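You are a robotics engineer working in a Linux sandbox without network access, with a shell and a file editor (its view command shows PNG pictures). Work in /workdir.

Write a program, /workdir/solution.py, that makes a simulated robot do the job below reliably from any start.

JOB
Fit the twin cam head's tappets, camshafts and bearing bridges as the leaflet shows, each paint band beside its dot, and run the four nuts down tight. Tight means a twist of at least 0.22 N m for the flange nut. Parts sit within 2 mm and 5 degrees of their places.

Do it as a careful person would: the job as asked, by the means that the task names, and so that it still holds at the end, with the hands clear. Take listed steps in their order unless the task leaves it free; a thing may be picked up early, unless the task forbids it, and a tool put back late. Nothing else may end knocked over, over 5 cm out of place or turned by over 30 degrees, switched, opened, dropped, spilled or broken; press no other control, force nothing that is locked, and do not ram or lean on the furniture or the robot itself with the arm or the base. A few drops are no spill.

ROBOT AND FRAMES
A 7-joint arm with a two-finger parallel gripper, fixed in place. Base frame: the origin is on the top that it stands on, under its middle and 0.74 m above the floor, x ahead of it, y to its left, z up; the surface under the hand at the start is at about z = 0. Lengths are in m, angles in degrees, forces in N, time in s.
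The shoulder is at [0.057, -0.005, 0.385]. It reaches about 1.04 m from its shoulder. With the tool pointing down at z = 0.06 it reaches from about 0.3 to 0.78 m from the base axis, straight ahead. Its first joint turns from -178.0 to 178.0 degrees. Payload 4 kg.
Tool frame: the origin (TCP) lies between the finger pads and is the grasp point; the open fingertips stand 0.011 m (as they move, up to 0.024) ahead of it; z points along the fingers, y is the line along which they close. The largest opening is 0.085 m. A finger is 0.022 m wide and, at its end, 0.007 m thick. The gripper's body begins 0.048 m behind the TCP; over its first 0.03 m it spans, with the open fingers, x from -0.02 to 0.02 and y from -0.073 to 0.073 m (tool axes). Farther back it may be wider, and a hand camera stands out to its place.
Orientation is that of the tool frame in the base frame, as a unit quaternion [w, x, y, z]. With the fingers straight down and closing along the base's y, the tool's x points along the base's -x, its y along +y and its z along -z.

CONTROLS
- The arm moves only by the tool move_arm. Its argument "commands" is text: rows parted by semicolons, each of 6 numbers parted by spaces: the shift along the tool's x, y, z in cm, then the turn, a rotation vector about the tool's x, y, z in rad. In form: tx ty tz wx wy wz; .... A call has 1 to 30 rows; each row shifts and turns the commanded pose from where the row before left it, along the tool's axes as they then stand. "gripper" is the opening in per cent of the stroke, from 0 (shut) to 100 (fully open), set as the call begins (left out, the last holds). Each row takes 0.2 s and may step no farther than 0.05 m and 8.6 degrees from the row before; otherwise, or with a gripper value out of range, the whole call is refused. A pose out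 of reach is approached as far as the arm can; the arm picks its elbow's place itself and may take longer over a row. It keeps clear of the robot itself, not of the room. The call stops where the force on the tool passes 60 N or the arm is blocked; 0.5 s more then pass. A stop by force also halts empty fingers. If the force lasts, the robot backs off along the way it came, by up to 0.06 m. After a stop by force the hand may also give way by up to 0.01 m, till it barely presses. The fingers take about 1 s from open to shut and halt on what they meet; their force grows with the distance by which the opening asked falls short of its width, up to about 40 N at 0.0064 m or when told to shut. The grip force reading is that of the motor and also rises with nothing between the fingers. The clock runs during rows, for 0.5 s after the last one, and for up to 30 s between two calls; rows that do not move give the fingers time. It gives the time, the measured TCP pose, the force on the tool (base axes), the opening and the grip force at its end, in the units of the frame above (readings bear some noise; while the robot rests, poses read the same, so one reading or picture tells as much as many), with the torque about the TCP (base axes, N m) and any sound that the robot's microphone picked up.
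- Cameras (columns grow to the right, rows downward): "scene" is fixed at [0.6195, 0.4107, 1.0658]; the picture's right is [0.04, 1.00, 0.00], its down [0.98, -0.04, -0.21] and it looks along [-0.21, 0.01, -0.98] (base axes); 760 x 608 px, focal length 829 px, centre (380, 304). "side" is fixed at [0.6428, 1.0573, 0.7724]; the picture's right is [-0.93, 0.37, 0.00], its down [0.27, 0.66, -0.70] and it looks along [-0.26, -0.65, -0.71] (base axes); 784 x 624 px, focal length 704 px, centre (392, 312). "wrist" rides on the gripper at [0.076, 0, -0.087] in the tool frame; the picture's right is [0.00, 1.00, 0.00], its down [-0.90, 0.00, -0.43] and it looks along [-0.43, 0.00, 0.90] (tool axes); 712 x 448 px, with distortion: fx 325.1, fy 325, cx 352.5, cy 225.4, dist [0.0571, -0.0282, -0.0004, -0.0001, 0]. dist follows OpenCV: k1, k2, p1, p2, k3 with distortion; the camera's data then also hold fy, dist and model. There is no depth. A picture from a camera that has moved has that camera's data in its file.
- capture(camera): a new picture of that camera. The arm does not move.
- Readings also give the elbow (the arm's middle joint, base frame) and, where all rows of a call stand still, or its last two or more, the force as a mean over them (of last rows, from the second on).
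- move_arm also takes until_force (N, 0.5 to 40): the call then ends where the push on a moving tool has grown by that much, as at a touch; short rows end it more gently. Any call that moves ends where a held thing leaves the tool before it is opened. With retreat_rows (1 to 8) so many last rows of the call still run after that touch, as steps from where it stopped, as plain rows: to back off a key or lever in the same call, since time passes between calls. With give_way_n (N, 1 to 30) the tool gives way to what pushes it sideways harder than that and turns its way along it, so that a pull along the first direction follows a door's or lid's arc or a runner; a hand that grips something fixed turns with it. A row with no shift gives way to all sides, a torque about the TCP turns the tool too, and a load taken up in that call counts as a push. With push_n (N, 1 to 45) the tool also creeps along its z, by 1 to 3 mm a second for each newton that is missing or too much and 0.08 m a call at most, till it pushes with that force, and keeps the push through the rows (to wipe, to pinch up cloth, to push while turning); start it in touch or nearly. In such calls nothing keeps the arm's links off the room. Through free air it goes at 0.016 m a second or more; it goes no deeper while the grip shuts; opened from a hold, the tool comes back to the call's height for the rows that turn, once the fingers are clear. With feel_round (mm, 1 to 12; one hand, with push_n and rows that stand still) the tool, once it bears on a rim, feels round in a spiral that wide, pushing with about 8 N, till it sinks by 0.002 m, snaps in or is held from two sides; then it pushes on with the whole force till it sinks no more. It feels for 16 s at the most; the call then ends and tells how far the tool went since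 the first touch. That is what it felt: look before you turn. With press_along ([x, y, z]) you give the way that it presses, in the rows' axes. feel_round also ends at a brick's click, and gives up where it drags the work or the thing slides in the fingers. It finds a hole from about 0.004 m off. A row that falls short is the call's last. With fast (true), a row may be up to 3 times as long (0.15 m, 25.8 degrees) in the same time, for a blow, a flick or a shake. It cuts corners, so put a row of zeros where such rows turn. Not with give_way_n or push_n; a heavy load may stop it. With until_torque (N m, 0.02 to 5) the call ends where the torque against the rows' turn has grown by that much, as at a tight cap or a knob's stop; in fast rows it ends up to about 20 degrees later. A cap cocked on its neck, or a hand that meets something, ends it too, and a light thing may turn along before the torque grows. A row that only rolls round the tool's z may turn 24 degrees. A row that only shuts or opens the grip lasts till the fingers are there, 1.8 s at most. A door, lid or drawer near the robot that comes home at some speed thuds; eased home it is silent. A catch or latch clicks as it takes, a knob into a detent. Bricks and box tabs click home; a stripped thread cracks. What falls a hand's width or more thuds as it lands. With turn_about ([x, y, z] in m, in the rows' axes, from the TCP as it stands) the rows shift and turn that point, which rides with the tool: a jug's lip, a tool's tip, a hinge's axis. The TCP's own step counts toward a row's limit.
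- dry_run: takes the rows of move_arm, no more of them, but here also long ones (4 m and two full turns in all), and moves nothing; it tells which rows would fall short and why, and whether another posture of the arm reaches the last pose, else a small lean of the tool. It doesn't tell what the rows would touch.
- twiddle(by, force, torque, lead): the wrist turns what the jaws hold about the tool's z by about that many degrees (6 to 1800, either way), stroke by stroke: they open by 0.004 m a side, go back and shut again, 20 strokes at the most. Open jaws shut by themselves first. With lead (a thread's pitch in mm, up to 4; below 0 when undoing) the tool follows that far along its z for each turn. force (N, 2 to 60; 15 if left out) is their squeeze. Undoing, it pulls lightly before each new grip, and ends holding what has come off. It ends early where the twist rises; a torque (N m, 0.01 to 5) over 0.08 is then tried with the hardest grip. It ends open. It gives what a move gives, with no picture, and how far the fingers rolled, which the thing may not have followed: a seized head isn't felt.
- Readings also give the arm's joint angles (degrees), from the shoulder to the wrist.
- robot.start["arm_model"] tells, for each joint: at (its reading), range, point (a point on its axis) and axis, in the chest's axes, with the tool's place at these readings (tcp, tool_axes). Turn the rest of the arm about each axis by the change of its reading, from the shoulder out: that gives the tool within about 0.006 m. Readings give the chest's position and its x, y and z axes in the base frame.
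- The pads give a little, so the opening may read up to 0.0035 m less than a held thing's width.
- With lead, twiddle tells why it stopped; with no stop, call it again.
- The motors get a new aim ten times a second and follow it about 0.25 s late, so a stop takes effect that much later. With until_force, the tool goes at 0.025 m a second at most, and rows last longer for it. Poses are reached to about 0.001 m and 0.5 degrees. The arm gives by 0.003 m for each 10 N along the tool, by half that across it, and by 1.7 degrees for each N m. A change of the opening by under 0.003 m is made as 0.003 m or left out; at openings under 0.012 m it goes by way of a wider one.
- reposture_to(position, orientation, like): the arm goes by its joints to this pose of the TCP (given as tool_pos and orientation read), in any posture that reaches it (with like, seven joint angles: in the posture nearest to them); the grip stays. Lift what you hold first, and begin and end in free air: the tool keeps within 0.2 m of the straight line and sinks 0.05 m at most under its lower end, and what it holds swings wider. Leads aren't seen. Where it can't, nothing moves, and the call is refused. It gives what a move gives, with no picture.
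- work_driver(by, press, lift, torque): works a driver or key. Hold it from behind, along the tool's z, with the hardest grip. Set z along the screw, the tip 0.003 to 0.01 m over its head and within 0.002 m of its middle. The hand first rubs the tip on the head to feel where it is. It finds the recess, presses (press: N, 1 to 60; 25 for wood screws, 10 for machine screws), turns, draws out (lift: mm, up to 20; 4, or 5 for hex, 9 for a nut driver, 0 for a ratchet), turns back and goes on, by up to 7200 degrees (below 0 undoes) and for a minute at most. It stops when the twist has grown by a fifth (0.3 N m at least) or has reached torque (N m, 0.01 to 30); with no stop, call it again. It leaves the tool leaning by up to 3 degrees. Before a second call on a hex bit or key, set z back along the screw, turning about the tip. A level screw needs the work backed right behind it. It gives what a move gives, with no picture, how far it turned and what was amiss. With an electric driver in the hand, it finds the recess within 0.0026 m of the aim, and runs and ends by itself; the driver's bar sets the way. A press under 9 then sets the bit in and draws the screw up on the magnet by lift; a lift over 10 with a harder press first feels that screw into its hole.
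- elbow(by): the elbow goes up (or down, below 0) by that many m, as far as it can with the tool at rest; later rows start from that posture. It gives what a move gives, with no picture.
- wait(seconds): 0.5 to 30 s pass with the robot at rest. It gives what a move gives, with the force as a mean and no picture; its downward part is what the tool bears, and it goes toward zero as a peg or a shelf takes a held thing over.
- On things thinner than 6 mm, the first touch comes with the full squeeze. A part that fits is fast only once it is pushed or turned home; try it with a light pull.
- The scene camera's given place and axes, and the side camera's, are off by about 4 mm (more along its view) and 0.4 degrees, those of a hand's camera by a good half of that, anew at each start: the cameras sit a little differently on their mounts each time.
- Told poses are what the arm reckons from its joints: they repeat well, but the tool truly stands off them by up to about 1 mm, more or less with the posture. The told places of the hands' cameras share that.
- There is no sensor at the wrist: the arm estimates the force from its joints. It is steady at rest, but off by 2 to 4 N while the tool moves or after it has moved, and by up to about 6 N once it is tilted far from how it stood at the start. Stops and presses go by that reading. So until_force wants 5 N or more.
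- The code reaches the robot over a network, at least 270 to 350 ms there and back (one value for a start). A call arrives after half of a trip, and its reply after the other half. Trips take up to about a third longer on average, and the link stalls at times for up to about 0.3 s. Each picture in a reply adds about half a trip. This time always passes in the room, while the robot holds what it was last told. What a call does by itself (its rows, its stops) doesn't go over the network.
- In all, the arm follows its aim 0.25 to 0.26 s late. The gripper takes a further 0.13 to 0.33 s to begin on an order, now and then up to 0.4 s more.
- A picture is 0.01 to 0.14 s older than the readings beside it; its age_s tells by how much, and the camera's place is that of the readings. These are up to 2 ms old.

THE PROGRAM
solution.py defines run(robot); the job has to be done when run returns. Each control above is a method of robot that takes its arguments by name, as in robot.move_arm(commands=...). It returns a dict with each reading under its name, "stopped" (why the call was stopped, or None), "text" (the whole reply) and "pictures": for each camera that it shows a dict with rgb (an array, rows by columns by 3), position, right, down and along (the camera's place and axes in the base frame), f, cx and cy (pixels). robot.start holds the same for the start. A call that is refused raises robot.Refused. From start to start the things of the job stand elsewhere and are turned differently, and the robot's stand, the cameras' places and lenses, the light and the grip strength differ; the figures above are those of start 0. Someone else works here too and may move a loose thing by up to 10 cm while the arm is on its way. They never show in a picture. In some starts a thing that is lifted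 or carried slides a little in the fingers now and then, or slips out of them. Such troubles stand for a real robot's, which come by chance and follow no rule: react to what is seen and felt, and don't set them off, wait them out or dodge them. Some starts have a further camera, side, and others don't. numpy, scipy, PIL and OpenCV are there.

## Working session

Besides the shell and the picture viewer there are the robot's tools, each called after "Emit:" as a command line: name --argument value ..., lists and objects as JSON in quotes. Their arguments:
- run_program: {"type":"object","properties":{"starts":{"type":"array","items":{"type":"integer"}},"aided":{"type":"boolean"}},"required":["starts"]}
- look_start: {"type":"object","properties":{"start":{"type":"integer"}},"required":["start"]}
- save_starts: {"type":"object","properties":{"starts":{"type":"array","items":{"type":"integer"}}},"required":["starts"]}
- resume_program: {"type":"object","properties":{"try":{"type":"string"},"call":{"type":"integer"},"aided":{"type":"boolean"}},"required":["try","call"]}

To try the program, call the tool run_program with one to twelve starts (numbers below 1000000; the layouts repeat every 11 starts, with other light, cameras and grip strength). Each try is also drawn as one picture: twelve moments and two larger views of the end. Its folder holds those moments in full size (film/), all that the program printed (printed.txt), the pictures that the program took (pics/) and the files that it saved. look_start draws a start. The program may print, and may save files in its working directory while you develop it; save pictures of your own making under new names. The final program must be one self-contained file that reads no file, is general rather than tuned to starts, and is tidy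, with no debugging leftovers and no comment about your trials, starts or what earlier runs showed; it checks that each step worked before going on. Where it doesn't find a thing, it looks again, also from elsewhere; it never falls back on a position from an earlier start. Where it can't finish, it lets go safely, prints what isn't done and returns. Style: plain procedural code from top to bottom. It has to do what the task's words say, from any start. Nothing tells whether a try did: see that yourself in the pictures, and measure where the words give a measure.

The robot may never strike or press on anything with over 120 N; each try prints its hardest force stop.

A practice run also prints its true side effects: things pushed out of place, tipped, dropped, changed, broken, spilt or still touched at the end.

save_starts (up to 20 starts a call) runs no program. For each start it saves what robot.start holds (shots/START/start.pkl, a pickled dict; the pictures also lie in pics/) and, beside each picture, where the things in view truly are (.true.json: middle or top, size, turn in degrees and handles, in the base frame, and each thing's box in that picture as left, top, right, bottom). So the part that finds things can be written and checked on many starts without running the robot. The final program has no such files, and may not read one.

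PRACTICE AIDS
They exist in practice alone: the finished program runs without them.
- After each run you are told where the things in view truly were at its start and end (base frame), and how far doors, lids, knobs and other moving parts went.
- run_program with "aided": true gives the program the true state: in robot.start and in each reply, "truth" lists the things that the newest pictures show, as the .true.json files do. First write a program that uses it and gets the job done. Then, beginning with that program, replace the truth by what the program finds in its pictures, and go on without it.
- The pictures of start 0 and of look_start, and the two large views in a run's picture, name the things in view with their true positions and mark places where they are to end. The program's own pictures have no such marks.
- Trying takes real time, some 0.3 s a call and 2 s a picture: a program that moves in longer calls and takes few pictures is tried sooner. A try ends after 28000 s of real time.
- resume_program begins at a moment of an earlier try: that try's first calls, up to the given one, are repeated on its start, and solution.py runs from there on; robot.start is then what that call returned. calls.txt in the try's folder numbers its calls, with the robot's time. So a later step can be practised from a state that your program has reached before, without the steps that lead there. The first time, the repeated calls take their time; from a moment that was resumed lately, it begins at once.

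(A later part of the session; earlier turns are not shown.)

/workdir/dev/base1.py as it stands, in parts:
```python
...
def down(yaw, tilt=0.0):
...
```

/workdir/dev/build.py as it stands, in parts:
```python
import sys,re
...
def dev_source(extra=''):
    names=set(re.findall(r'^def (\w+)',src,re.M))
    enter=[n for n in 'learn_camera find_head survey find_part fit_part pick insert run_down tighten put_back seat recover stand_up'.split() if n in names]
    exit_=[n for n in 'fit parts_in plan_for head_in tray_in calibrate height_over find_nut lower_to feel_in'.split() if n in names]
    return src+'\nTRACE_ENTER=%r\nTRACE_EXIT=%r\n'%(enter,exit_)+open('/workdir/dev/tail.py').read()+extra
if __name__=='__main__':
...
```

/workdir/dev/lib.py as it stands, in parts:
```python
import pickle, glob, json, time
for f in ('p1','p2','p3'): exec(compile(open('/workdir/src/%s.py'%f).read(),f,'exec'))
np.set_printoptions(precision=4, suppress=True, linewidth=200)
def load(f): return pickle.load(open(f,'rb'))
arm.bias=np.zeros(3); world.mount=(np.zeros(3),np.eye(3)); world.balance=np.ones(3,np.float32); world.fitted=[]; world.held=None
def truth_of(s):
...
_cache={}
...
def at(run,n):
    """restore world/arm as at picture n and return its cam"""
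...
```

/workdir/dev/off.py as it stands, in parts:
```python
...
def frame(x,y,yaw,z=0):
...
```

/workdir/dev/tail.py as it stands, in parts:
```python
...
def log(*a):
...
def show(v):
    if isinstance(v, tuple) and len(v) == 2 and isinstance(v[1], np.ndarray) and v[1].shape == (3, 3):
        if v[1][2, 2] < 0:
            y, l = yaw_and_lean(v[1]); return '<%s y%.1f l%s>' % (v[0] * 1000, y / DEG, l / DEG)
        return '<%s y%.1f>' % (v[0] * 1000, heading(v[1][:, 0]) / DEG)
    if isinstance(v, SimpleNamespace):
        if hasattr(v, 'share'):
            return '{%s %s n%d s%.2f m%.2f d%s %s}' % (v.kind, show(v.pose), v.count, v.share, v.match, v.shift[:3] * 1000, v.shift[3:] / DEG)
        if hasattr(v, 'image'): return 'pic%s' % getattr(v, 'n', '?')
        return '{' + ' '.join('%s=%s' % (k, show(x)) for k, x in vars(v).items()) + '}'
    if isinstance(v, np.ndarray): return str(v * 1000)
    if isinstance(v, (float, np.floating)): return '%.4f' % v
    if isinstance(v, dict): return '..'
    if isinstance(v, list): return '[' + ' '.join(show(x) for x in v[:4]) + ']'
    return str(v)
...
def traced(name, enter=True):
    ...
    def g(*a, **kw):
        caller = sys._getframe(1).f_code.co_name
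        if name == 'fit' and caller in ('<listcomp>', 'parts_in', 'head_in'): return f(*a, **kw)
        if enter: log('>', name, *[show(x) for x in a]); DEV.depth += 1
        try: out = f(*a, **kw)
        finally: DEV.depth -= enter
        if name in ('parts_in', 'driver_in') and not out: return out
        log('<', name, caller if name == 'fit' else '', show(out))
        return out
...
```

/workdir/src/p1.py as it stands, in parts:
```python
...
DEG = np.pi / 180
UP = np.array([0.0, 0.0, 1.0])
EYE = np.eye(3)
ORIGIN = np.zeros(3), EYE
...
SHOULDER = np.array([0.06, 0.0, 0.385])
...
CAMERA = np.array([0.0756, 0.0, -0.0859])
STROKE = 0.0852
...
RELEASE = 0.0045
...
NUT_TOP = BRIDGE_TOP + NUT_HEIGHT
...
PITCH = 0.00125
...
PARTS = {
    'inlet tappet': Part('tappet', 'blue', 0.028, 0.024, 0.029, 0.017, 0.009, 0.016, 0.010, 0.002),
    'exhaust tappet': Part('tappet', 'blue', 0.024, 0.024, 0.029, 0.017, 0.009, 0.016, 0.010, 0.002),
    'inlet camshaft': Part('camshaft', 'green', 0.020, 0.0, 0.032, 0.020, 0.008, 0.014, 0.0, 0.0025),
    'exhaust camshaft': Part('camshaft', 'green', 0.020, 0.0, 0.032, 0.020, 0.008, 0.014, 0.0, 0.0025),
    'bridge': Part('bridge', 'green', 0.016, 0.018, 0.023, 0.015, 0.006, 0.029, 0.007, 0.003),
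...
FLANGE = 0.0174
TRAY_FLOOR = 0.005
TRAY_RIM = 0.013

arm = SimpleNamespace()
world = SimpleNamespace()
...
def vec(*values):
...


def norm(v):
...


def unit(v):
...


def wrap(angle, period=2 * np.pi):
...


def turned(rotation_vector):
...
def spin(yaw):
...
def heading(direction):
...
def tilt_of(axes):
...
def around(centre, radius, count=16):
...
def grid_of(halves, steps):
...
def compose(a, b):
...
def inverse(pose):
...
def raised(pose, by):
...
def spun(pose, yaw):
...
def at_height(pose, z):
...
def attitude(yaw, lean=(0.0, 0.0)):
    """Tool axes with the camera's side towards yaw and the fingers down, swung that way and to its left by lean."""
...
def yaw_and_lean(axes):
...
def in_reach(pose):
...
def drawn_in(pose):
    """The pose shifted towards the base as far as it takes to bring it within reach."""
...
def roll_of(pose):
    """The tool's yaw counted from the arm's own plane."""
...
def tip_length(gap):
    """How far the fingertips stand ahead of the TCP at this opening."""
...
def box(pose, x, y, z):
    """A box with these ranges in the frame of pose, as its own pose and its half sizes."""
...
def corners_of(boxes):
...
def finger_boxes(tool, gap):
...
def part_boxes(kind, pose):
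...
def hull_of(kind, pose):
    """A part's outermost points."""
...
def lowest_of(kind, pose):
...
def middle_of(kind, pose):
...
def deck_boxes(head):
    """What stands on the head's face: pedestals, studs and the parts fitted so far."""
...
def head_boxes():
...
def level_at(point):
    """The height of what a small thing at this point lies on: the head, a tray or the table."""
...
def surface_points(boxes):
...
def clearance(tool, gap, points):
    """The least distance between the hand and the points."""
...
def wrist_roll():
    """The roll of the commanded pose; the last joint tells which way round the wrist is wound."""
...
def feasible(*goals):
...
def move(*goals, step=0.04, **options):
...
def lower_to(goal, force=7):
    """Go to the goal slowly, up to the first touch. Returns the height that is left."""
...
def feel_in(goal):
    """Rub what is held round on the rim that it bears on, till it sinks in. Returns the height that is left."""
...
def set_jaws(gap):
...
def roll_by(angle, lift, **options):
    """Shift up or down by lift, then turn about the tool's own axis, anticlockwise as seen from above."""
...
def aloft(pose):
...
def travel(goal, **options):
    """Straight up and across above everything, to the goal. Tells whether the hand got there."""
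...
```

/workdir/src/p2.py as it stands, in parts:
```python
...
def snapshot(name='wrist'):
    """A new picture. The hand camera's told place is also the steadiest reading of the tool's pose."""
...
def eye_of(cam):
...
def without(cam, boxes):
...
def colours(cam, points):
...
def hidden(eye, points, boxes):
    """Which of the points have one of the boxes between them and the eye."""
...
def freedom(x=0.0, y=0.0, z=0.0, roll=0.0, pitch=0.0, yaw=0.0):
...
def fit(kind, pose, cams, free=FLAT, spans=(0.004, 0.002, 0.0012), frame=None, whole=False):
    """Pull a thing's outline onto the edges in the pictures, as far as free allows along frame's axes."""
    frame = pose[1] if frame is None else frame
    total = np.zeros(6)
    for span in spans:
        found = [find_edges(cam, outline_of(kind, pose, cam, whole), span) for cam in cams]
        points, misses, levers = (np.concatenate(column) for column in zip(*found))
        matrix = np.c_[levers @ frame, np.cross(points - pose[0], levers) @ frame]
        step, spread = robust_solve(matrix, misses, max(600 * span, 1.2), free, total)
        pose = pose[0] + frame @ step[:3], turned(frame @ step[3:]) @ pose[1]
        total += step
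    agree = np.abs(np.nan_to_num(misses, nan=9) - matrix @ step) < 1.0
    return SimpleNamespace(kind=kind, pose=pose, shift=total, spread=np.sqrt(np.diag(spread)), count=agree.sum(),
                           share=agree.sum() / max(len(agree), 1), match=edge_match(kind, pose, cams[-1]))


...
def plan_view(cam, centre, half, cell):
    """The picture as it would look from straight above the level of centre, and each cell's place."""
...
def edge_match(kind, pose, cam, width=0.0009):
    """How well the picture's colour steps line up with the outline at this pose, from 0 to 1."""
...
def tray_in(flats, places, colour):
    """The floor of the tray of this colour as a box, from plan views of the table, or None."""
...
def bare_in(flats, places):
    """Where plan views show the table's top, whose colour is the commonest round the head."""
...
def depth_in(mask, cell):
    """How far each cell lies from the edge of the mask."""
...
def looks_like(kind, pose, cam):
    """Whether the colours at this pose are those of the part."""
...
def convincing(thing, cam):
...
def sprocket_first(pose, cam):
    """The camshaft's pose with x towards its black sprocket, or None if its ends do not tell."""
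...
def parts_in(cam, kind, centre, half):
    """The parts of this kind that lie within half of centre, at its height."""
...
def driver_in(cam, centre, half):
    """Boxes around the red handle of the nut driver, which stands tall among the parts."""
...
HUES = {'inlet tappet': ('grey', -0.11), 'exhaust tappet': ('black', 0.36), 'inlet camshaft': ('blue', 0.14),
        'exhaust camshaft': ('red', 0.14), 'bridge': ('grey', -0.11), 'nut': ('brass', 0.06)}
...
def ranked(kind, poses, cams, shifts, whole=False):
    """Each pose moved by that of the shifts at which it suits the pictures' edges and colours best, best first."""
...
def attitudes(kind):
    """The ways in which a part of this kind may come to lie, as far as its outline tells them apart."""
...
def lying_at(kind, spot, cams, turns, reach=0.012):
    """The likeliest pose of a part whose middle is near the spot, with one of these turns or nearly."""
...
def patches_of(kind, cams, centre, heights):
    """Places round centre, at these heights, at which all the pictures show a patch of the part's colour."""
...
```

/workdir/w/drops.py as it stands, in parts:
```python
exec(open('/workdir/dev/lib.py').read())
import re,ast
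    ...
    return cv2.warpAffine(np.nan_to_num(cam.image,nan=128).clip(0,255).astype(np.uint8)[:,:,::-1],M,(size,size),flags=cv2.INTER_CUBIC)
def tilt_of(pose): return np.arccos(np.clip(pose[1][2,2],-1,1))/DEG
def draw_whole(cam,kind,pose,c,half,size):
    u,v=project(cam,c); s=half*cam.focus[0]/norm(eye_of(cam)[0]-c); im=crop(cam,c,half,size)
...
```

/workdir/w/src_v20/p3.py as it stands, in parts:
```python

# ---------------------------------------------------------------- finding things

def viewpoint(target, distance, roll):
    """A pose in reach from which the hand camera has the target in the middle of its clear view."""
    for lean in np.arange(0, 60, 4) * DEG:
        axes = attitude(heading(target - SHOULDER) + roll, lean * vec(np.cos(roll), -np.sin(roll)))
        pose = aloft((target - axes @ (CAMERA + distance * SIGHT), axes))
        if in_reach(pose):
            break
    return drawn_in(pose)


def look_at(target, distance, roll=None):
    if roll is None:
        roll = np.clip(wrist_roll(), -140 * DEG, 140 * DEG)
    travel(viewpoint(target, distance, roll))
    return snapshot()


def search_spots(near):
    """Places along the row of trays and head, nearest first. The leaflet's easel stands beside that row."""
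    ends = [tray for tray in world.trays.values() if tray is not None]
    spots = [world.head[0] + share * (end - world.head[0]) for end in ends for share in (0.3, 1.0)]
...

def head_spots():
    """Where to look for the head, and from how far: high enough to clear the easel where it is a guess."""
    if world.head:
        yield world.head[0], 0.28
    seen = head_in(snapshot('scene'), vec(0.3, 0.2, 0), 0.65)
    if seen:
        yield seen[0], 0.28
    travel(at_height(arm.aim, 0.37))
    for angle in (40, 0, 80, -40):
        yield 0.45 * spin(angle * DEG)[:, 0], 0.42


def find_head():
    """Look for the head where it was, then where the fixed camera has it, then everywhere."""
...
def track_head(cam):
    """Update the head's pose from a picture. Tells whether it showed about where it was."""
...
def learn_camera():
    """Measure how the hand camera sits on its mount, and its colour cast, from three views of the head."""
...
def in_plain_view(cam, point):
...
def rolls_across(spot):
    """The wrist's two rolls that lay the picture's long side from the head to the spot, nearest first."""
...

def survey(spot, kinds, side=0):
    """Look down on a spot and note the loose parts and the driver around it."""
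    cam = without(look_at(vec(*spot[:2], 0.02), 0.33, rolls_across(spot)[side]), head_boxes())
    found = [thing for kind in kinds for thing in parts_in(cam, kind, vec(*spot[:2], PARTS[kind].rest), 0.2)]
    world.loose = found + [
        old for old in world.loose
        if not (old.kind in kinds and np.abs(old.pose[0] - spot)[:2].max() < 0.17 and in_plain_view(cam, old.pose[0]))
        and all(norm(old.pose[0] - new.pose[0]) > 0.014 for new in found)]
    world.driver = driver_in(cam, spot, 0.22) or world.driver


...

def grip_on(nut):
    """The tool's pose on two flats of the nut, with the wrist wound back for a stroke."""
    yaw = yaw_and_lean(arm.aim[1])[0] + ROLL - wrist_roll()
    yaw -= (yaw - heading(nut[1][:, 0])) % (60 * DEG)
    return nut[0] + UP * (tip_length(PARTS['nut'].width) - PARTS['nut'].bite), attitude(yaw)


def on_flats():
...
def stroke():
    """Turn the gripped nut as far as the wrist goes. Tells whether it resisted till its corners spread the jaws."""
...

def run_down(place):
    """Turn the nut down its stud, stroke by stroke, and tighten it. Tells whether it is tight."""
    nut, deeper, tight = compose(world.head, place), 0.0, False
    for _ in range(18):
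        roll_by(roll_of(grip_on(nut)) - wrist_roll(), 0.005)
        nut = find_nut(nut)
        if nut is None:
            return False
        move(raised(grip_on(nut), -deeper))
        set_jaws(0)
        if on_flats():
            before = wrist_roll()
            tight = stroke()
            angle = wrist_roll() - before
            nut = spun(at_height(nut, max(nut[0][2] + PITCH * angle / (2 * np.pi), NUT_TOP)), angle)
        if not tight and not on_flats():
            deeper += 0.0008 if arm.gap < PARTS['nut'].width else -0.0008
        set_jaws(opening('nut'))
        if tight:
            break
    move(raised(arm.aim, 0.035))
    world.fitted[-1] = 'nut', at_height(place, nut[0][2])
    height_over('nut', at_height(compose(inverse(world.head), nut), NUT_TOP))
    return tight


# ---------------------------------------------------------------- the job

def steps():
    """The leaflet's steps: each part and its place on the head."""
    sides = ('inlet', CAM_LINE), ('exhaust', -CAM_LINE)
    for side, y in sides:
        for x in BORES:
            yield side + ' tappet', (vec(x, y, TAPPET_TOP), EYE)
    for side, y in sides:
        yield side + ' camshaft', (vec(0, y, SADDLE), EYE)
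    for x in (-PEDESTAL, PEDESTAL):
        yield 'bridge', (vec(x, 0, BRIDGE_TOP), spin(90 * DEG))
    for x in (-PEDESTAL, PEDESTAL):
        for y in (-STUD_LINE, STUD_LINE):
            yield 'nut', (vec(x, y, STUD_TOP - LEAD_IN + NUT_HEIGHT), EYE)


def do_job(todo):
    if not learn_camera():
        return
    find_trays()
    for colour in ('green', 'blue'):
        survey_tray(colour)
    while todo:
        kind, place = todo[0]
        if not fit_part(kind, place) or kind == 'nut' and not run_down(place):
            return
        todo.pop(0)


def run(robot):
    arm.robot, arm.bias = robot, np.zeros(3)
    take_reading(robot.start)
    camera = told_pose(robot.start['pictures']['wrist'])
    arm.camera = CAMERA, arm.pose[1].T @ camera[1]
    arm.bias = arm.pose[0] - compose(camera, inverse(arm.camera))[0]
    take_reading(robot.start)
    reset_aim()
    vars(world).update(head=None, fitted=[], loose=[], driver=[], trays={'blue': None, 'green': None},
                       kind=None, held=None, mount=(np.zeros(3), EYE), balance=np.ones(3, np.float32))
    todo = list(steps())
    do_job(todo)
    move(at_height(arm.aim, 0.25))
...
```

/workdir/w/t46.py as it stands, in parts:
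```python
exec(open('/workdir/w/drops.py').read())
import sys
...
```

```bash
cd /workdir && python3 - <<'E'
old=open('w/src_v20/p3.py').read()
def piece(a,b): return old[old.index(a):old.index(b)]
p='''

# ---------------------------------------------------------------- finding things

def viewpoint(target, distance, roll, sight=15 * DEG):
    """A pose in reach from which the hand camera sees the target at this angle to the fingers."""
    for lean in sorted(np.arange(-24, 60, 4) * DEG, key=abs):
        axes = attitude(heading(target - SHOULDER) + roll, lean * vec(np.cos(roll), -np.sin(roll)))
        pose = target - axes @ (CAMERA + distance * vec(-np.sin(sight), 0, np.cos(sight))), axes
        if in_reach(pose) and in_reach(aloft(pose)):
            break
    return drawn_in(pose)


def look_at(target, distance, roll=None):
    if roll is None:
        roll = np.clip(wrist_roll(), -140 * DEG, 140 * DEG)
    travel(aloft(viewpoint(target, distance, roll)))
    return snapshot()


'''+piece('def head_spots','def survey(')+'''def survey(spot, kinds, roll):
    """Look down on a spot and note the upright parts and the driver around it. Returns the picture."""
    whole = look_at(vec(*spot[:2], 0.02), 0.33, roll)
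    cam = without(whole, head_boxes())
    found = [thing for kind in kinds for thing in parts_in(cam, kind, vec(*spot[:2], PARTS[kind].rest), 0.2)]
    world.loose = found + [
        old for old in world.loose
        if not (old.kind in kinds and np.abs(old.pose[0] - spot)[:2].max() < 0.17 and in_plain_view(cam, old.pose[0]))
        and all(norm(old.pose[0] - new.pose[0]) > 0.014 for new in found)]
    world.driver = driver_in(cam, spot, 0.22) or world.driver
    for thing in found:
        world.homes.setdefault(thing.kind, thing.pose)
    return whole


def loose(kind):
    return [thing for thing in world.loose if thing.kind == kind]


def forget(thing):
    world.loose = [other for other in world.loose if other is not thing]


def loose_boxes():
    return [part for thing in world.loose for part in part_boxes(thing.kind, thing.pose)] + world.driver


def find_trays():
    flat, places = plan_view(snapshot('scene'), vec(0.3, 0.15, TRAY_FLOOR), 0.8, 0.004)
    for colour in ('green', 'blue'):
        floor = tray_in([flat], places, colour)
        if floor:
            world.trays[colour] = floor[0][0]


def survey_trays():
    for colour, spot in world.trays.items():
        survey(spot, [kind for kind, part in PARTS.items() if part.tray == colour], rolls_across(spot)[0])


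# ---------------------------------------------------------------- finding a part that has strayed

def row_ends():
    """Two points along the row in which the trays and the head stand."""
    aside = 0.3 * unit(np.cross(world.head[0], UP))
    return (list(world.trays.values()) + [world.head[0] + aside, world.head[0] - aside])[:2]


def map_table(cams):
    """Note the table's free room, the trays, and the easel, which slopes up on the robot's side of the row."""
    flats, (places, *_) = zip(*[plan_view(without(cam, head_boxes()), world.head[0], 0.6, CELL) for cam in cams])
    bare, (one, other) = bare_in(flats, places), row_ends()
    across = unit(np.cross(other - one, UP))
    behind = (places - one) @ across * -np.sign(one @ across) > 0.11
    easel = cv2.morphologyEx((behind & ~bare).astype(np.uint8), cv2.MORPH_OPEN, np.ones((15, 15), np.uint8)) > 0
    slope = places + np.minimum(depth_in(easel, CELL) / 0.55, 0.26)[..., None] * UP
    world.easel = slope[::2, ::2][easel[::2, ::2]]
    world.pans = [pan for pan in (tray_in(flats, places, colour) for colour in ('green', 'blue')) if pan]
    world.places, world.room = places, depth_in(bare, CELL)


def on_easel(spot):
    return ((norm((world.easel - spot)[:, :2]) < 0.01) & (world.easel[:, 2] > 0.04)).any()


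def suspects(kind, cams, centre):
    """Where the pictures seem to show a stray part of this kind, likeliest first."""
    shape, head = PARTS[kind].shape, world.head
    fitted = [part for other, place in world.fitted if other == kind for part in part_boxes(kind, compose(head, place))]
    cams = [without(cam, loose_boxes() + fitted * (shape != 'tappet')) for cam in cams]
    turns = [axes for axes in attitudes(kind) if shape == 'camshaft' or np.abs(axes[2]).max() > 0.98]
    if shape == 'camshaft':
        areas = [(cams, np.arange(0.03, 0.14, 0.015), (False, True))]
    else:
        areas = [([without(cam, head_boxes()) for cam in cams], [0.012], [False]),
                 (cams, [0.074] if shape == 'tappet' else [0.07, 0.09, 0.11], [True])]
    guesses = []
    for views, heights, on_head in areas:
        spots = []
        for _, spot in patches_of(kind, views, centre, heights):
            if (level_at(spot) > TRAY_RIM) in on_head and not on_easel(spot) and all(norm(spot - s) > 0.03 for s in spots):
                spots.append(spot)
        guesses += [lying_at(kind, spot, views, turns) for spot in spots[:8]]
    if HUES[kind][0] == 'grey' and all(guess.score < 0.8 for guess in guesses):
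        tiles = grid_of((0.1, 0.04, 0), (0.05, 0.04, 1)) + (0.074 if shape == 'tappet' else 0.11) * UP
        guesses += [lying_at(kind, head[0] + head[1] @ tile, cams, turns, 0.026) for tile in tiles]
    guesses = sorted(guesses, key=lambda guess: 0.3 * norm((guess.pose[0] - centre)[:2]) - guess.score)
    return [middle_of(kind, guess.pose) for guess in guesses[:3] if guess.score > 0.35]


def close_views(kind, spot):
    """Pictures of a spot from four sides, each from as near as there is room for."""
    boxes, cams = loose_boxes() + head_boxes(), []
    points = np.vstack([surface_points(boxes), world.easel])
    ring = around(spot + 0.004 * UP, 0.005, 6)
    distances = (0.16, 0.19, 0.22, 0.26) if PARTS[kind].shape in ('tappet', 'nut') else (0.25, 0.3)
    set_jaws(STROKE)
    for roll in vec(135, 45, -45, -135) * (DEG if wrist_roll() > 0 else -DEG):
        for tool in (viewpoint(spot, distance, roll, sight * DEG) for sight in (32, 15) for distance in distances):
            seen = not hidden(compose(tool, arm.camera)[0], spot[None] + 0.004 * UP, boxes)[0]
            if seen and clearance(tool, STROKE, points) > 0.015:
                if travel(aloft(tool)) and not move(tool, until_force=12):
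                    cam = snapshot()
                    cams.append(without(cam, [part for part in boxes if hidden(eye_of(cam)[0], ring, [part]).any()]))
                break
    return cams


def stances_of(kind):
    """The attitudes in which a part can rest, each with the number of quarter turns that it then still needs."""
    shape = PARTS[kind].shape
    if shape == 'camshaft':
        return [(abs(roll) / 60, turned([roll * DEG, 0, 0])) for roll in range(-180, 180, 10)]
    side = 100 if shape == 'nut' else 90
    turns = [(0, (0, 0, 0)), (1, (0, side, 0)), (1, (0, -side, 0)), (2, (0, 180, 0))]
    turns += [(2, (90, 0, 0)), (2, (-90, 0, 0))] * (shape == 'bridge')
    return [(rank, turned(vec(*turn) * DEG)) for rank, turn in turns]


def at_rest(kind, pose):
    """The pose set flat on what is under the part, if it nearly is; of a round part that leans, with y level."""
    shape, middle, axes = PARTS[kind].shape, middle_of(kind, pose), pose[1]
    if shape in ('tappet', 'nut') and abs(axes[2, 2]) < np.cos(15 * DEG):
        axes = spin(heading(axes[:, 2])) @ turned([0, tilt_of(axes), 0])
    for _, stance in stances_of(kind) * (shape != 'camshaft'):
        off = np.cross(axes @ stance[2], UP)
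        if axes[2] @ stance[2] > np.cos((6 if shape == 'bridge' else 15) * DEG):
            flat = turned(unit(off) * np.arcsin(norm(off))) @ axes
            flat = middle - middle_of(kind, (0 * UP, flat)), flat
            over = lowest_of(kind, flat) - level_at(middle)
            if abs(over) < 0.003:
                return raised(flat, -over)
    return pose[0], axes


def inspect(kind, spot, expected=None):
    """Look at a stray part from close by and note how it lies. Tells whether there is one."""
    cams = close_views(kind, spot)
    if len(cams) < 2:
        return False
    best = lying_at(kind, spot, cams, attitudes(kind))
    if expected:
        again = lying_at(kind, spot, cams, [expected[1]])
        best = again if again.score > best.score - 0.04 else best
    pose = right_way_round(kind, best.pose, cams)
    if best.edges < 0.35 or best.hue < 0 or pose is None:
        return False
    world.loose.append(SimpleNamespace(kind=kind, pose=at_rest(kind, pose), stray=True))
    return True


def find_part(kind, near, wanted):
    """Search till a further part of this kind turns up: round where one was last, then along the whole row."""
    if not find_head():
        return
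    find_trays()
    middle, known = world.head[0], loose(kind)
    overviews = [look_at(middle, 0.44, roll) for roll in rolls_across(row_ends()[0])]
    spots = [middle + share * (end - middle) for end in row_ends() for share in (0.3, 1.0)]
    for spot in [near] + sorted(spots, key=lambda spot: norm(spot - near)):
        cams = [survey(spot, PARTS, roll) for roll in rolls_across(spot)]
        map_table(overviews + cams)
        fresh = [thing for thing in loose(kind) if all(norm(thing.pose[0] - old.pose[0]) > 0.014 for old in known)]
        for thing in fresh:
            forget(thing)
        found = [inspect(kind, middle_of(kind, thing.pose)) for thing in fresh if not on_easel(thing.pose[0])]
        if any(found) or len(loose(kind)) >= wanted or any(inspect(kind, place) for place in suspects(kind, cams, spot)):
            return


# ---------------------------------------------------------------- planning

def opening(kind):
    return PARTS[kind].width + PARTS[kind].play


def grips_of(kind):
    """Poses of the tool in an upright part's own frame, each with the price of its lean."""
    part = PARTS[kind]
    shaft = part.shape == 'camshaft'
    for pitch in np.arange(-24, 25, 3) * DEG:
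        for roll in np.arange(-36, 37, 3) * DEG if shaft else [0.0]:
            for side in (0, np.pi) if shaft else [0.0]:
                corner = (0.004 if kind == 'nut' else 0.011) * abs(np.sin(pitch)) + 0.017 * abs(np.sin(roll))
                axes = attitude(side, (pitch, 0))
                depth = (part.bite - corner) / np.cos(roll)
                position = vec(0.008 * shaft, 0, 0) + (depth / np.cos(pitch) * (kind != 'nut') - tip_length(part.width)) * axes[:, 2]
                position = position - depth * UP * (kind == 'nut')
                rolled = turned([roll, 0, 0])
                yield (rolled @ position, rolled @ axes), 14 * np.hypot(pitch, roll)


def turns_of(pose, count):
    return [spun(pose, k * 2 * np.pi / count) for k in range(count)]


def workable(tool):
    return in_reach(tool) and in_reach(aloft(tool)) and abs(roll_of(tool)) < 160 * DEG


def room_at(tool, gap, points):
    return min(clearance(raised(tool, up), gap, points) for up in (0, 0.012, 0.025))


def reachable(tool):
    return feasible(aloft(tool), raised(tool, -0.005))


def balks_at(tool):
    """How often the hand has come to grief in about this pose."""
    return sum(norm(tool[0] - other[0]) < 0.012 and np.trace(tool[1].T @ other[1]) > 2.8 for other in world.balked)


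def clutter_round(thing):
    points = surface_points(loose_boxes() + head_boxes())
    return np.vstack([points, world.easel]) if thing.stray else points


def upright(thing):
    axes = thing.pose[1]
    return abs(axes[2, 0]) < 3 * DEG and tilt_of(axes) < (25 if PARTS[thing.kind].shape == 'camshaft' else 3) * DEG


def plan_for(thing, place):
    """The cheapest way to take an upright thing and set it at the place on the head, or None."""
    kind, width = thing.kind, PARTS[thing.kind].width
    clutter, deck = clutter_round(thing), surface_points(deck_boxes(world.head))
    fingers, floor = corners_of(finger_boxes(ORIGIN, width)), level_at(thing.pose[0]) + 0.001
    symmetry = {'tappet': 24, 'nut': 6, 'bridge': 2, 'camshaft': 1}[PARTS[kind].shape]
    places = turns_of(place, 24 if kind == 'nut' else symmetry)
    options, now = [], wrist_roll()
    for grip, price in grips_of(kind):
        takes = [(pose, compose(pose, grip)) for pose in turns_of(thing.pose, symmetry)]
        takes = [(pose, tool, roll_of(tool), price + 15 * balks_at(tool)) for pose, tool in takes
                 if workable(tool) and tool[0][2] + min(fingers @ tool[1][2]) > floor]
        puts = [(pose, raised(compose(world.head, compose(pose, grip)), PARTS[kind].short)) for pose in places if takes]
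        for put, tool in puts:
            if workable(tool):
                view = max(put[0][:2] @ (tool[1][:, 0] @ world.head[1])[:2], 0.0)
                roll = roll_of(tool)
                options += [(cost + 25 * view + 0.5 * (abs(first - now) + abs(roll - first)),
                             grip, take, take_tool, put, tool) for take, take_tool, first, cost in takes]
    rooms, refused = {}, set()
    for least in (0.004, 0.002, 0.0005):
        for _, grip, take, take_tool, put, put_tool in sorted(options, key=lambda option: option[0]):
            ends = put_tool, take_tool
            for tool, gap, points in zip(ends, (width + RELEASE, opening(kind)), (deck, clutter)):
                if id(tool) not in rooms:
                    rooms[id(tool)] = room_at(tool, gap, points)
            if any(rooms[id(tool)] < least or id(tool) in refused for tool in ends):
                continue
            refused.update(id(tool) for tool in ends if not reachable(tool))
            if not any(id(tool) in refused for tool in ends):
                return SimpleNamespace(grip=grip, take=take, put=put)
    return None


def clasps_of(thing):
    """Where the jaws may close on a part as it lies: its pose, a frame in it whose y they close along, and the width."""
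    part, across = PARTS[thing.kind], turned([90 * DEG, 0, 0])
    middle = middle_of(thing.kind, ORIGIN)
    if part.shape == 'camshaft':
        return [(thing.pose, (vec(0.008, 0, 0), turned([roll * DEG, 0, 0])), part.width) for roll in range(0, 180, 10)]
    if part.shape == 'bridge':
        clasps = [(thing.pose, (middle + vec(x, 0, 0), axes), width) for x in (0, -0.046, 0.046)
                  for axes, width in ((EYE, part.width), (across, part.height))]
    else:
        point, width = (-0.0074 * UP, FLANGE) if part.shape == 'nut' else (middle, part.width)
        clasps = [(pose, (point, EYE), width) for pose in turns_of(thing.pose, 12)[:6]]
        clasps.append((thing.pose, (middle, across), part.height))
    return [(pose, frame, width) for pose, frame, width in clasps if abs(pose[1][2] @ frame[1][:, 1]) < 0.35]


def may_lean(ups):
    """Whether the hand may be held with each of these upward directions in its own frame; the camera is on its x side."""
    return (ups[..., 2] < -np.cos(52 * DEG)) & (ups[..., 0] > -np.sin(42 * DEG))


def turning_grips(thing):
    """Ways to take a part as it lies and let it go in another attitude, each with its price."""
    kind, shape = thing.kind, PARTS[thing.kind].shape
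    misses = {'tappet': (0, 10, -10, 20, -20), 'nut': (0, 10, -10, 20, -20)}.get(shape, (0,))
    ranks, misses, stances = zip(*[(rank, abs(miss), stance @ turned([0, miss * DEG, 0]))
                                   for rank, stance in stances_of(kind) for miss in misses])
    prices, ups = 25 * vec(*ranks) + 0.2 * vec(*misses), np.array(stances)[:, 2]
    soles = vec(*[lowest_of(kind, (0 * UP, stance)) for stance in stances])
    floor = max(lowest_of(kind, thing.pose), 0) + 0.0012
    for pose, clasp, width in clasps_of(thing):
        fingers = corners_of(finger_boxes(ORIGIN, width))
        for axes in (clasp[1] @ attitude(side, (pitch * DEG, 0)) for side in (0, np.pi) for pitch in range(-180, 180, 10)):
            if not may_lean(pose[1][2] @ axes):
                continue
            leans = tilt_of(-pose[1] @ axes) + np.arccos(np.clip(-ups @ axes[:, 2], -1, 1))
            for along in vec(0, -0.0025, 0.0025, -0.005, 0.005):
                for depth in vec(0.0022, 0.0035, 0.006, 0.01, 0.015):
                    grip = clasp[0] - axes @ vec(along, 0, tip_length(width) - depth), axes
                    tool, corners = compose(pose, grip), grip[0] + fingers @ axes.T
                    drops = np.maximum(soles + 0.001 - (corners @ ups.T).min(0), 0)
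                    costs = prices + 3 * leans + 1500 * drops + 200 * abs(along) + 0.015 / depth
                    fits = may_lean(ups @ axes) & (drops < {'tappet': 0.005, 'nut': 0.007}.get(shape, 0.0005))
                    if pose[0][2] + min(corners @ pose[1][2]) > floor:
                        for k in sorted(np.flatnonzero(fits), key=costs.__getitem__)[:3]:
                            yield SimpleNamespace(price=costs[k] + 15 * balks_at(tool), pose=pose, grip=grip, tool=tool,
                                                  width=width, rank=ranks[k], stance=(vec(0, 0, drops[k] - soles[k]), stances[k]))


def free_spots():
    """Places on the bare table, those first that leave the hand most room to lean either way."""
    places, room = world.places[::5, ::5].reshape(-1, 3), world.room[::5, ::5].ravel()
    merit = (np.minimum(room, 0.06) + 0.3 * np.minimum(norm(places - world.head[0]), 0.22)
             - 0.3 * np.abs(norm(places - SHOULDER * [1, 1, 0]) - 0.45))
    return [places[k] for k in np.argsort(-merit) if room[k] > 0.028][:24]


def on_bare_table(points):
    columns, rows = ((points - world.places[0, 0])[:, :2] / CELL).round().astype(int).T
    return (np.take(world.room, rows * len(world.room) + columns, mode='clip') > 0.012).all()


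def can_go_on(kind, pose, points):
    """Whether the hand could lean over a part that rests like this as its next quarter turn needs."""
    x, _, z = pose[1].T
    side = x if abs(z[2]) > 0.7 or kind == 'bridge' and abs(x[2]) < 0.7 else z
    tools = [attitude(heading(way * side), (-way * 45 * DEG, 0)) for way in (-1, 1)]
    tools = [(middle_of(kind, pose) - 0.018 * axes[:, 2], axes) for axes in tools]
    return any(workable(tool) and room_at(tool, opening(kind), points) > 0.006 and reachable(tool) for tool in tools)


def rest_for(kind, option, points):
    """Where to set down a part that is gripped and turned as the option says: a camshaft on its cradles, or None."""
    shaft = PARTS[kind].shape == 'camshaft'
    if shaft:
        rests = [(world.homes[kind][0], world.homes[kind][1] @ option.stance[1])] if kind in world.homes else []
    else:
        stance = option.stance[0] - middle_of(kind, (0 * UP, option.stance[1])) * [1, 1, 0], option.stance[1]
        rests = [compose(frame, stance) for spot in free_spots() for frame in turns_of((spot, EYE), 12)]
    for rest in rests:
        tool = compose(rest, option.grip)
        if (workable(tool) and room_at(tool, option.width + RELEASE, points) > (0.002 if shaft else 0.008)
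                and (shaft or on_bare_table(hull_of(kind, rest)) and (not option.rank or can_go_on(kind, rest, points)))
                and reachable(tool)):
            return rest
    return None


def plan_aside(thing):
    """The cheapest way to set a part down nearer to upright, or where it can be turned so. None if there is none."""
    points = clutter_round(thing)
    rims = [box((centre * [1, 1, 0], axes), *ranges, (TRAY_FLOOR, TRAY_RIM)) for (centre, axes), (x, y, _) in world.pans
            for ranges in [((-x, x), (s * y, s * y)) for s in (-1, 1)] + [((s * x, s * x), (-y, y)) for s in (-1, 1)]]
    rims, own = surface_points(rims), surface_points(part_boxes(thing.kind, thing.pose))
    options, failures = sorted(turning_grips(thing), key=lambda option: option.price), 0
    for least, play, obstacles in ((0.002, 0.012, np.vstack([points, rims])), (0.0005, 0.007, points)):
        for option in options:
            option.gap = option.width + play
            if (workable(option.tool) and room_at(option.tool, option.gap, obstacles) > least
                    and clearance(option.tool, option.gap, own) > 0 and reachable(option.tool)):
                option.rest = rest_for(thing.kind, option, np.vstack([points, rims]))
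                if option.rest:
                    return option
    return None


# ---------------------------------------------------------------- picking and placing

def holding():
    return world.held is not None and arm.gap > world.width - 0.005


def grasp(kind, pose, tool, width):
    """Lower the open jaws over a part and shut them. Tells whether it is in the hand."""
    gap = arm.gap
    if lower_to(tool) < 0.003:
        set_jaws(0)
        if abs(arm.gap - width) < 0.0025:
            world.kind, world.width, world.held = kind, width, compose(inverse(arm.pose), pose)
            return True
        set_jaws(gap)
    world.balked.append(tool)
    return False


def pick(thing, plan):
    """Take an upright thing as planned. Tells whether it is in the hand."""
    kind, pose, cams = thing.kind, plan.take, []
    free = freedom(x=0.005, y=0.005, z=0.0005, yaw=0.05 * (PARTS[kind].shape != 'tappet'))
    if abs(arm.gap - opening(kind)) > 0.002:
        set_jaws(opening(kind))
    if not travel(aloft(compose(pose, plan.grip))):
        return False
    for height in (0.028 + PARTS[kind].bite, 0.0):
        cams.append(snapshot())
        seen = fit(kind, pose, cams, free, (0.006, 0.003, 0.002, 0.0012))
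        if convincing(seen, cams[-1]) and norm(seen.shift[:3]) < 0.008:
            pose = at_height(seen.pose, pose[0][2]) if abs(seen.shift[2]) < 0.002 else seen.pose
        elif not thing.stray:
            return False
        if height and move(raised(compose(pose, plan.grip), height)):
            return False
    return grasp(kind, pose, compose(pose, plan.grip), PARTS[kind].width)


def let_go():
    set_jaws(world.width + RELEASE)
    world.held = None
    move(raised(arm.aim, 0.04))


def set_down(tool):
    """Carry what is held to this pose of the tool and let go where it touches. Tells whether it was carried there."""
    if not travel(aloft(tool)) or not holding():
        return False
    lower_to(raised(tool, 0.02), 14)
    lower_to(raised(tool, -0.004), 6)
    let_go()
    return True


def set_aside(thing):
    """Move a part that cannot be fitted as it lies. Returns the pose in which it was left, or None."""
    plan = plan_aside(thing)
    if not plan:
        world.balked.append(thing.pose)
        return None
    set_jaws(plan.gap)
    if not travel(aloft(plan.tool)):
        world.balked.append(plan.tool)
        return None
    lower_to(raised(plan.tool, 0.02), 14)
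    if grasp(thing.kind, plan.pose, plan.tool, plan.width):
        if set_down(compose(plan.rest, inverse(world.held))):
            return plan.rest
        if holding():
            world.balked.append(plan.tool)
            set_down(plan.tool)
    return None


def measure_held(cam):
    """Update where the part sits in the fingers: a little to one side, or lower down if it has slid."""
    pose = compose(cam.tool, world.held)
    slid = ranked(world.kind, [pose], [cam], np.outer(np.arange(0, 0.016, 0.0005), -UP))[0].pose
    for guess, free in ((pose, freedom(x=0.002, y=0.0003, z=0.0005, pitch=0.005)), (slid, freedom(y=0.0003, z=0.002))):
        seen = fit(world.kind, guess, [cam], free, (0.002, 0.0015, 0.0012))
        if seen.count > 14 and seen.share > 0.7 and abs(seen.shift[0]) < 0.0013:
            world.held = compose(inverse(cam.tool), seen.pose)
            return


def tool_for(put):
    return compose(compose(world.head, put), inverse(world.held))


def insert(plan):
    """Lower the held part into its place on the head. Tells whether it went far enough to be let go."""
    part = PARTS[world.kind]
    for _ in range(3):
        if not travel(aloft(tool_for(plan.put))) or not holding():
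            return False
        cam = snapshot()
        measure_held(cam)
        if not track_head(cam):
            if find_head():
                continue
            return False
        if move(raised(tool_for(plan.put), part.entry + 0.016)) or not holding():
            return False
        if not track_head(snapshot()):
            continue
        seat = tool_for(plan.put)
        goal = at_height(seat, max(seat[0][2], compose(plan.put, plan.grip)[0][2] + part.short))
        lower_to(raised(seat, part.entry + 0.005), 8)
        for push in (lambda: lower_to(goal, 8), lambda: lower_to(goal, 18), lambda: feel_in(goal)):
            if not holding():
                return False
            if push() < part.slack:
                return True
    return False


def height_over(kind, place):
    """How far a part stands above its place on the head, or None if it does not show there."""
    cam = snapshot()
    world.fitted.append((kind, place))
    track_head(cam)
    world.fitted.pop()
    seen = fit(kind, compose(world.head, place), [cam], freedom(x=0.0003, y=0.0003, z=0.005), (0.006, 0.003, 0.002, 0.0012))
    return seen.shift[2] if seen.count > 15 and seen.share > 0.55 else None


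def press(kind, plan):
    """Press on a part's place with the shut fingers. Returns how far above that place they meet something."""
    top, axes = compose(world.head, compose(plan.put, (0 * UP, plan.grip[1])))
    tips = corners_of(finger_boxes((0 * UP, axes), 0))
    tips = tips[tips[:, 2] < tips[:, 2].min() + 0.001].mean(0)
    tool = top + PARTS[kind].width / 2 * UP * (PARTS[kind].shape == 'camshaft') - tips, axes
    set_jaws(0)
    if not travel(aloft(tool)):
        return None
    lower_to(raised(tool, 0.015), 14)
    over = lower_to(raised(tool, -0.008), 16) - 0.008
    move(raised(arm.aim, 0.04))
    return over


def seated(kind, plan):
    """Whether the part is seen at its place, or else felt there once it has been pressed down."""
    for measure in (lambda: height_over(kind, plan.put), lambda: press(kind, plan)):
        over = measure()
        if over is not None and -0.003 < over < 0.0016:
            return True
    return False


# ---------------------------------------------------------------- the nuts

def find_nut(guess):
    """Where the nut stands on its stud and how its flats are turned, or None."""
    cam = snapshot()
    turns = [spun(guess, yaw * DEG) for yaw in range(0, 60, 6)]
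    guess = ranked('nut', turns, [cam], grid_of((0.009, 0.009, 0), (0.0005, 0.0005, 1)))[0].pose
    seen = fit('nut', guess, [cam], freedom(x=0.002, y=0.002, yaw=0.2), (0.0015, 0.0012, 0.001))
    return seen.pose if seen.count > 20 and seen.share > 0.6 and looks_like('nut', seen.pose, cam) else None


def find_nut_again(place, height):
    """Find the head anew, which may have been dragged along, and look for the nut on its stud."""
    if not find_head():
        return None
    tool = grip_on(at_height(compose(world.head, place), height))
    travel(aloft(tool))
    move(raised(tool, 0.012))
    return find_nut(at_height(compose(world.head, place), height))


'''+piece('def grip_on','def run_down')+'''def run_down(place):
    """Turn the nut down its stud, stroke by stroke, and tighten it. Tells whether it is tight; None if it is not there."""
    nut, deeper, tight = compose(world.head, place), 0.0, False
    move(at_height(arm.aim, grip_on(nut)[0][2]), until_force=14)
    for _ in range(20):
        roll_by(roll_of(grip_on(nut)) - wrist_roll(), 0.005)
        nut = find_nut(nut) or find_nut_again(place, nut[0][2])
        if nut is None:
            return None
        move(raised(grip_on(nut), -deeper))
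        set_jaws(0)
        if on_flats():
            before = wrist_roll()
            tight = stroke()
            angle = wrist_roll() - before
            nut = spun(at_height(nut, max(nut[0][2] + PITCH * angle / (2 * np.pi), NUT_TOP)), angle)
        if not tight and not on_flats():
            deeper += 0.0008 if arm.gap < PARTS['nut'].width else -0.0008
        set_jaws(opening('nut'))
        if tight:
            break
    move(raised(arm.aim, 0.035))
    return tight


# ---------------------------------------------------------------- the job

'''+piece('def steps','def do_job')+'''def next_part(kind):
    """Of the loose parts of this kind, one that has given least trouble: a stray first, else the nearest to the head."""
    return min(loose(kind), key=lambda thing: (sum(norm(tool[0] - thing.pose[0]) < 0.035 for tool in world.balked) // 2,
                                               not thing.stray, norm(thing.pose[0] - world.head[0])))


def deliver(thing, plan, place):
    """Set the held part at its place. Tells whether it sits there; if it will not go in, it is taken back."""
    kind, tool = thing.kind, arm.pose
    inserted = insert(plan)
    if not inserted and holding():
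        world.balked.append(tool)
        set_down(tool)
    elif not inserted and norm((arm.pose[0] - compose(world.head, plan.put)[0])[:2]) > 0.03:
        return False
    elif inserted:
        set_jaws(world.width + RELEASE if kind != 'nut' else opening(kind))
    world.held = None
    if kind == 'nut':
        return inserted and run_down(place)
    move(raised(arm.aim, 0.04))
    return seated(kind, plan)


def fit_part(kind, place, wanted):
    """Fetch one of the wanted parts of this kind and fit it at its place. Tells whether that worked."""
    if not loose(kind):
        find_part(kind, world.trays.get(PARTS[kind].tray, world.head[0]), wanted)
    for _ in range(14):
        if not loose(kind):
            break
        thing = next_part(kind)
        forget(thing)
        near, plan = middle_of(kind, thing.pose), upright(thing) and plan_for(thing, place)
        if plan and pick(thing, plan):
            if deliver(thing, plan, place):
                world.fitted.append((kind, at_height(plan.put, NUT_TOP) if kind == 'nut' else plan.put))
                return True
            near = arm.pose[0]
        elif not plan and world.places is not None:
            rest = set_aside(thing)
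            if rest and inspect(kind, middle_of(kind, rest), rest):
                continue
            near = middle_of(kind, rest) if rest else arm.pose[0] if world.held else near
        world.held = None
        find_part(kind, near * [1, 1, 0], wanted)
    return False


def do_job(todo):
    if not learn_camera():
        return
    find_trays()
    survey_trays()
    while todo:
        kind, place = todo[0]
        if not fit_part(kind, place, sum(other == kind for other, _ in todo)):
            return
        todo.pop(0)


'''+old[old.index('def run(robot)'):]
p=p.replace('''driver=[], trays={'blue': None, 'green': None},
                       kind=None,''','''driver=[], trays={}, pans=[], homes={}, balked=[],
                       easel=np.zeros((0, 3)), places=None, room=None, kind=None, width=0.0,
                      ''')
open('src/p3.py','w').write(p)
q=open('src/p1.py').read()
q=q.replace("TRAY_RIM = 0.013\n","TRAY_RIM = 0.013\nCELL = 0.005\n"); open('src/p1.py','w').write(q)
q=open('src/p2.py').read()
q=q.replace("match=edge_match(kind, pose, cams[-1]))","match=edge_match(kind, pose, cams[-1]), stray=False)")
q+='''

def hollowness(kind, pose, cams):
    """How much the tappet's lower end, rather than its top, looks like the mouth of a cup."""
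    total = 0.0
    for cam in cams:
        eye = compose(inverse(pose), eye_of(cam))[0]
        for z, sign in ((0.0, -1), (-PARTS[kind].height, 1)):
            facing = -sign * unit(eye - z * UP)[2]
            disc = np.vstack([around(z * UP, share * PARTS[kind].width, 24) for share in (0.1, 0.2, 0.3, 0.38)])
            shades = colours(cam, pose[0] + disc @ pose[1].T).mean(1)
            if facing > 0.25 and np.isfinite(shades).mean() > 0.7:
                total += sign * facing * (np.nanstd(shades) / (np.nanmean(shades) + 30) - 0.06)
    return total


def right_way_round(kind, pose, cams):
    """Settle what an outline leaves open: which end of a tappet is its top, and how a camshaft is turned."""
    shape = PARTS[kind].shape
    if shape == 'tappet' and hollowness(kind, pose, cams) < 0:
        return compose(pose, (-PARTS[kind].height * UP, turned([np.pi, 0, 0])))
    if shape == 'camshaft':
        ends = [end for end in (sprocket_first(pose, cam) for cam in cams) if end]
        way = sum(end[1][:, 0] for end in ends) if ends else 0 * UP
        if norm(way) < 0.5:
            return None
        level = spin(heading(way)) @ turned([0, -np.arcsin(unit(way)[2]), 0])
        rolls = [(pose[0], level @ turned([roll, 0, 0])) for roll in np.arange(0, 360, 4) * DEG]
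        return ranked(kind, rolls, cams, np.zeros((1, 3)), True)[0].pose
    return pose
'''
open('src/p2.py','w').write(q)
E
grep -n "def rolls_across" -A6 src/p3.py; tail -18 src/p3.py
```

```text
79:def rolls_across(spot):
80-    """The wrist's two rolls that lay the picture's long side from the head to the spot, nearest first."""
81-    yaw = heading(spot - world.head[0]) - heading(spot - SHOULDER)
82-    rolls = [np.clip(wrap(yaw + side * np.pi / 2), -150 * DEG, 150 * DEG) for side in (-1, 1)]
83-    return sorted(rolls, key=lambda roll: abs(roll - wrist_roll()))
84-
85-


def run(robot):
    arm.robot, arm.bias = robot, np.zeros(3)
    take_reading(robot.start)
    camera = told_pose(robot.start['pictures']['wrist'])
    arm.camera = CAMERA, arm.pose[1].T @ camera[1]
    arm.bias = arm.pose[0] - compose(camera, inverse(arm.camera))[0]
    take_reading(robot.start)
    reset_aim()
    vars(world).update(head=None, fitted=[], loose=[], driver=[], trays={}, pans=[], homes={}, balked=[],
                       easel=np.zeros((0, 3)), places=None, room=None, kind=None, width=0.0,
                       held=None, mount=(np.zeros(3), EYE), balance=np.ones(3, np.float32))
    todo = list(steps())
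    do_job(todo)
    move(at_height(arm.aim, 0.25))
    for kind, place in todo:
        print('Not done: the %s at x = %.0f mm, y = %.0f mm on the head.' % (kind, *1000 * place[0][:2]))
```

```bash
cd /workdir && cat > dev/ed.py <<'E'
import re
def sub(f,a,b,n=1):
    p=open('/workdir/src/%s.py'%f).read(); assert p.count(a)>=1,(f,a); assert n is None or p.count(a)==n,(p.count(a),a)
    open('/workdir/src/%s.py'%f,'w').write(p.replace(a,b))
def setdef(f,name,text):
    """replace a top-level def (text may hold several, or be empty)"""
    p=open('/workdir/src/%s.py'%f).read(); a=re.search(r'^def %s\('%name,p,re.M).start(); m=re.compile(r'\n\n\n(?=\S)').search(p,a)
    rest=p[m.end():] if m else ''
    t=text.strip('\n'); p=p[:a]+(t+('\n\n\n' if rest else '\n') if t else '')+rest
    open('/workdir/src/%s.py'%f,'w').write(p.rstrip('\n')+'\n')
E
python3 - <<'E'
exec(open('/workdir/dev/ed.py').read())
sub('p3','''                position = vec(0.008 * shaft, 0, 0) + (depth / np.cos(pitch) * (kind != 'nut') - tip_length(part.width)) * axes[:, 2]
                position = position - depth * UP * (kind == 'nut')
''','''                position = vec(0.008 * shaft, 0, -depth) - tip_length(part.width) * axes[:, 2]
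''')
setdef('p3','row_ends','')
setdef('p3','rolls_across','''
def row_ends():
    """Two points along the row in which the trays and the head stand."""
    aside = 0.3 * unit(np.cross(world.head[0], UP))
    return (list(world.trays.values()) + [world.head[0] + aside, world.head[0] - aside])[:2]


def rolls_at(spot):
    """The wrist's two rolls that lay the picture's long side along the row, nearest first."""
    yaw = heading(np.subtract(*row_ends())) - heading(spot - SHOULDER)
    rolls = [np.clip(wrap(yaw + side * np.pi / 2), -150 * DEG, 150 * DEG) for side in (-1, 1)]
    return sorted(rolls, key=lambda roll: abs(roll - wrist_roll()))
''')
sub('p3','rolls_across(row_ends()[0])','rolls_at(middle)')
sub('p3','rolls_across(','rolls_at(',None)
setdef('p3','deliver','''
def deliver(kind, plan):
    """Fit the held part, or take it back if it will not go in. Tells whether that worked; None if the part is astray."""
    tool = arm.pose
    if insert(plan):
        let_go()
    elif holding():
        world.balked.append(tool)
        set_down(tool)
    world.held = None
    if norm((arm.pose[0] - compose(world.head, plan.put)[0])[:2]) > 0.03:
        return None
    return run_down(plan.put) if kind == 'nut' else seated(kind, plan) or None
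''')
sub('p3','''            if deliver(thing, plan, place):
                world.fitted.append((kind, at_height(plan.put, NUT_TOP) if kind == 'nut' else plan.put))
                return True
''','''            done = deliver(kind, plan)
            if done is not None:
                world.fitted.append((kind, at_height(plan.put, NUT_TOP) if kind == 'nut' else plan.put))
                return done
''')
sub('p3','''    move(at_height(arm.aim, grip_on(nut)[0][2]), until_force=14)
''','''    set_jaws(opening('nut'))
''')
sub('p3','''        goal = at_height(seat, max(seat[0][2], compose(plan.put, plan.grip)[0][2] + part.short))
''','''        goal = at_height(seat, compose(plan.put, plan.grip)[0][2] + part.short)
''')
sub('p3','''            if push() < part.slack:''','''            if push() < part.slack + max(seat[0][2] - goal[0][2], 0):''')
sub('p3','''    do_job(todo)
    move(at_height(arm.aim, 0.25))
''','''    try:
        do_job(todo)
    except robot.Refused as refusal:
        print('The robot refused a call: %s' % refusal)
    if holding():
        lower_to(at_height(arm.aim, 0.02))
        let_go()
    move(at_height(arm.aim, 0.25))
''')
b=open('dev/build.py').read()
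b=b.replace("'learn_camera find_head survey find_part fit_part pick insert run_down tighten put_back seat recover stand_up'","'learn_camera find_head survey find_part fit_part pick insert run_down suspects inspect set_aside set_down seated press find_nut_again'")
b=b.replace("'fit parts_in plan_for head_in tray_in calibrate height_over find_nut lower_to feel_in'","'fit parts_in plan_for head_in calibrate height_over find_nut lower_to feel_in lying_at right_way_round at_rest plan_aside hollowness'")
open('dev/build.py','w').write(b)
t=open('dev/tail.py').read()
t=t.replace("""        if v[1][2, 2] < 0:
            y, l = yaw_and_lean(v[1]); return '<%s y%.1f l%s>' % (v[0] * 1000, y / DEG, l / DEG)
        return '<%s y%.1f>' % (v[0] * 1000, heading(v[1][:, 0]) / DEG)""","""        if -0.999999 < v[1][2, 2] < -0.55:
            y, l = yaw_and_lean(v[1]); return '<%s y%.1f l%s>' % (v[0] * 1000, y / DEG, l / DEG)
        if v[1][2, 2] < 0.9999: return '<%s y%.1f tilt%.0f to%.0f>' % (v[0] * 1000, heading(v[1][:, 0]) / DEG, tilt_of(v[1]) / DEG, heading(v[1][:, 2]) / DEG)
        return '<%s y%.1f>' % (v[0] * 1000, heading(v[1][:, 0]) / DEG)""")
t=t.replace("caller in ('<listcomp>', 'parts_in', 'head_in')","caller in ('<listcomp>', 'parts_in', 'head_in', 'pulled_in')")
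t=t.replace("'%.4f' % v","'%.4g' % v")
open('dev/tail.py','w').write(t)
l=open('dev/lib.py').read()
l=l.replace("world.fitted=[]; world.held=None","world.fitted=[]; world.held=None; world.pans=[]; world.balked=[]; world.homes={}; world.easel=np.zeros((0,3))")
open('dev/lib.py','w').write(l)
d=open('w/drops.py').read()
d=d.replace("def tilt_of(pose): return np.arccos(np.clip(pose[1][2,2],-1,1))/DEG\n","")
open('w/drops.py','w').write(d)
E
python3 dev/build.py && cat > w/t51.py <<'E'
# find_nut on all logged nut pictures
exec(open('/workdir/dev/lib.py').read())
import re,sys
old=0;new=0;N=0;diffs=[]
for run in sys.argv[1:]:
    L=open('/workdir/runs/%s/log.txt'%run).read().split('\n'); n=None; prev=None
    for i,l in enumerate(L):
        m=re.search(r'#(\d+) pic wrist',l)
        if m: n=int(m.group(1))
        m=re.search(r'< fit find_nut \{nut <\[(.*?)\] y(.*?)> n(\d+) s([\d.]+) m[\d.]+ d\[(.*?)\]',l)
        if m:
            cam=at(run,n); p=vec(*m.group(1).split())/1000; ok='None' not in L[i+1]
            snapshot=lambda: cam
            r=find_nut((p+vec(0.002,-0.003,0),EYE)); N+=1; old+=ok; new+=r is not None
            d=norm(r[0]-p)*1000 if r else -1; dy=wrap(heading(r[1][:,0])-float(m.group(2))*DEG,60*DEG)/DEG if r else 0
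            if not ok or d>0.5 or d<0 or abs(dy)>4: print(run,n,'old',ok,m.group(3),m.group(4),'new d %.1f dyaw %.0f'%(d,dy))
    _cache.clear()
print(N,old,new)
E
python3 w/t51.py 017_start2{0,1,2,3,4,5,6,9}
```

```text
1921 lines
017_start21 559 old False 21 0.39 new d 2.8 dyaw -27
017_start23 439 old False 17 0.28 new d 8.2 dyaw 16
017_start25 484 old False 26 0.43 new d 3.2 dyaw -2
230 227 230
```

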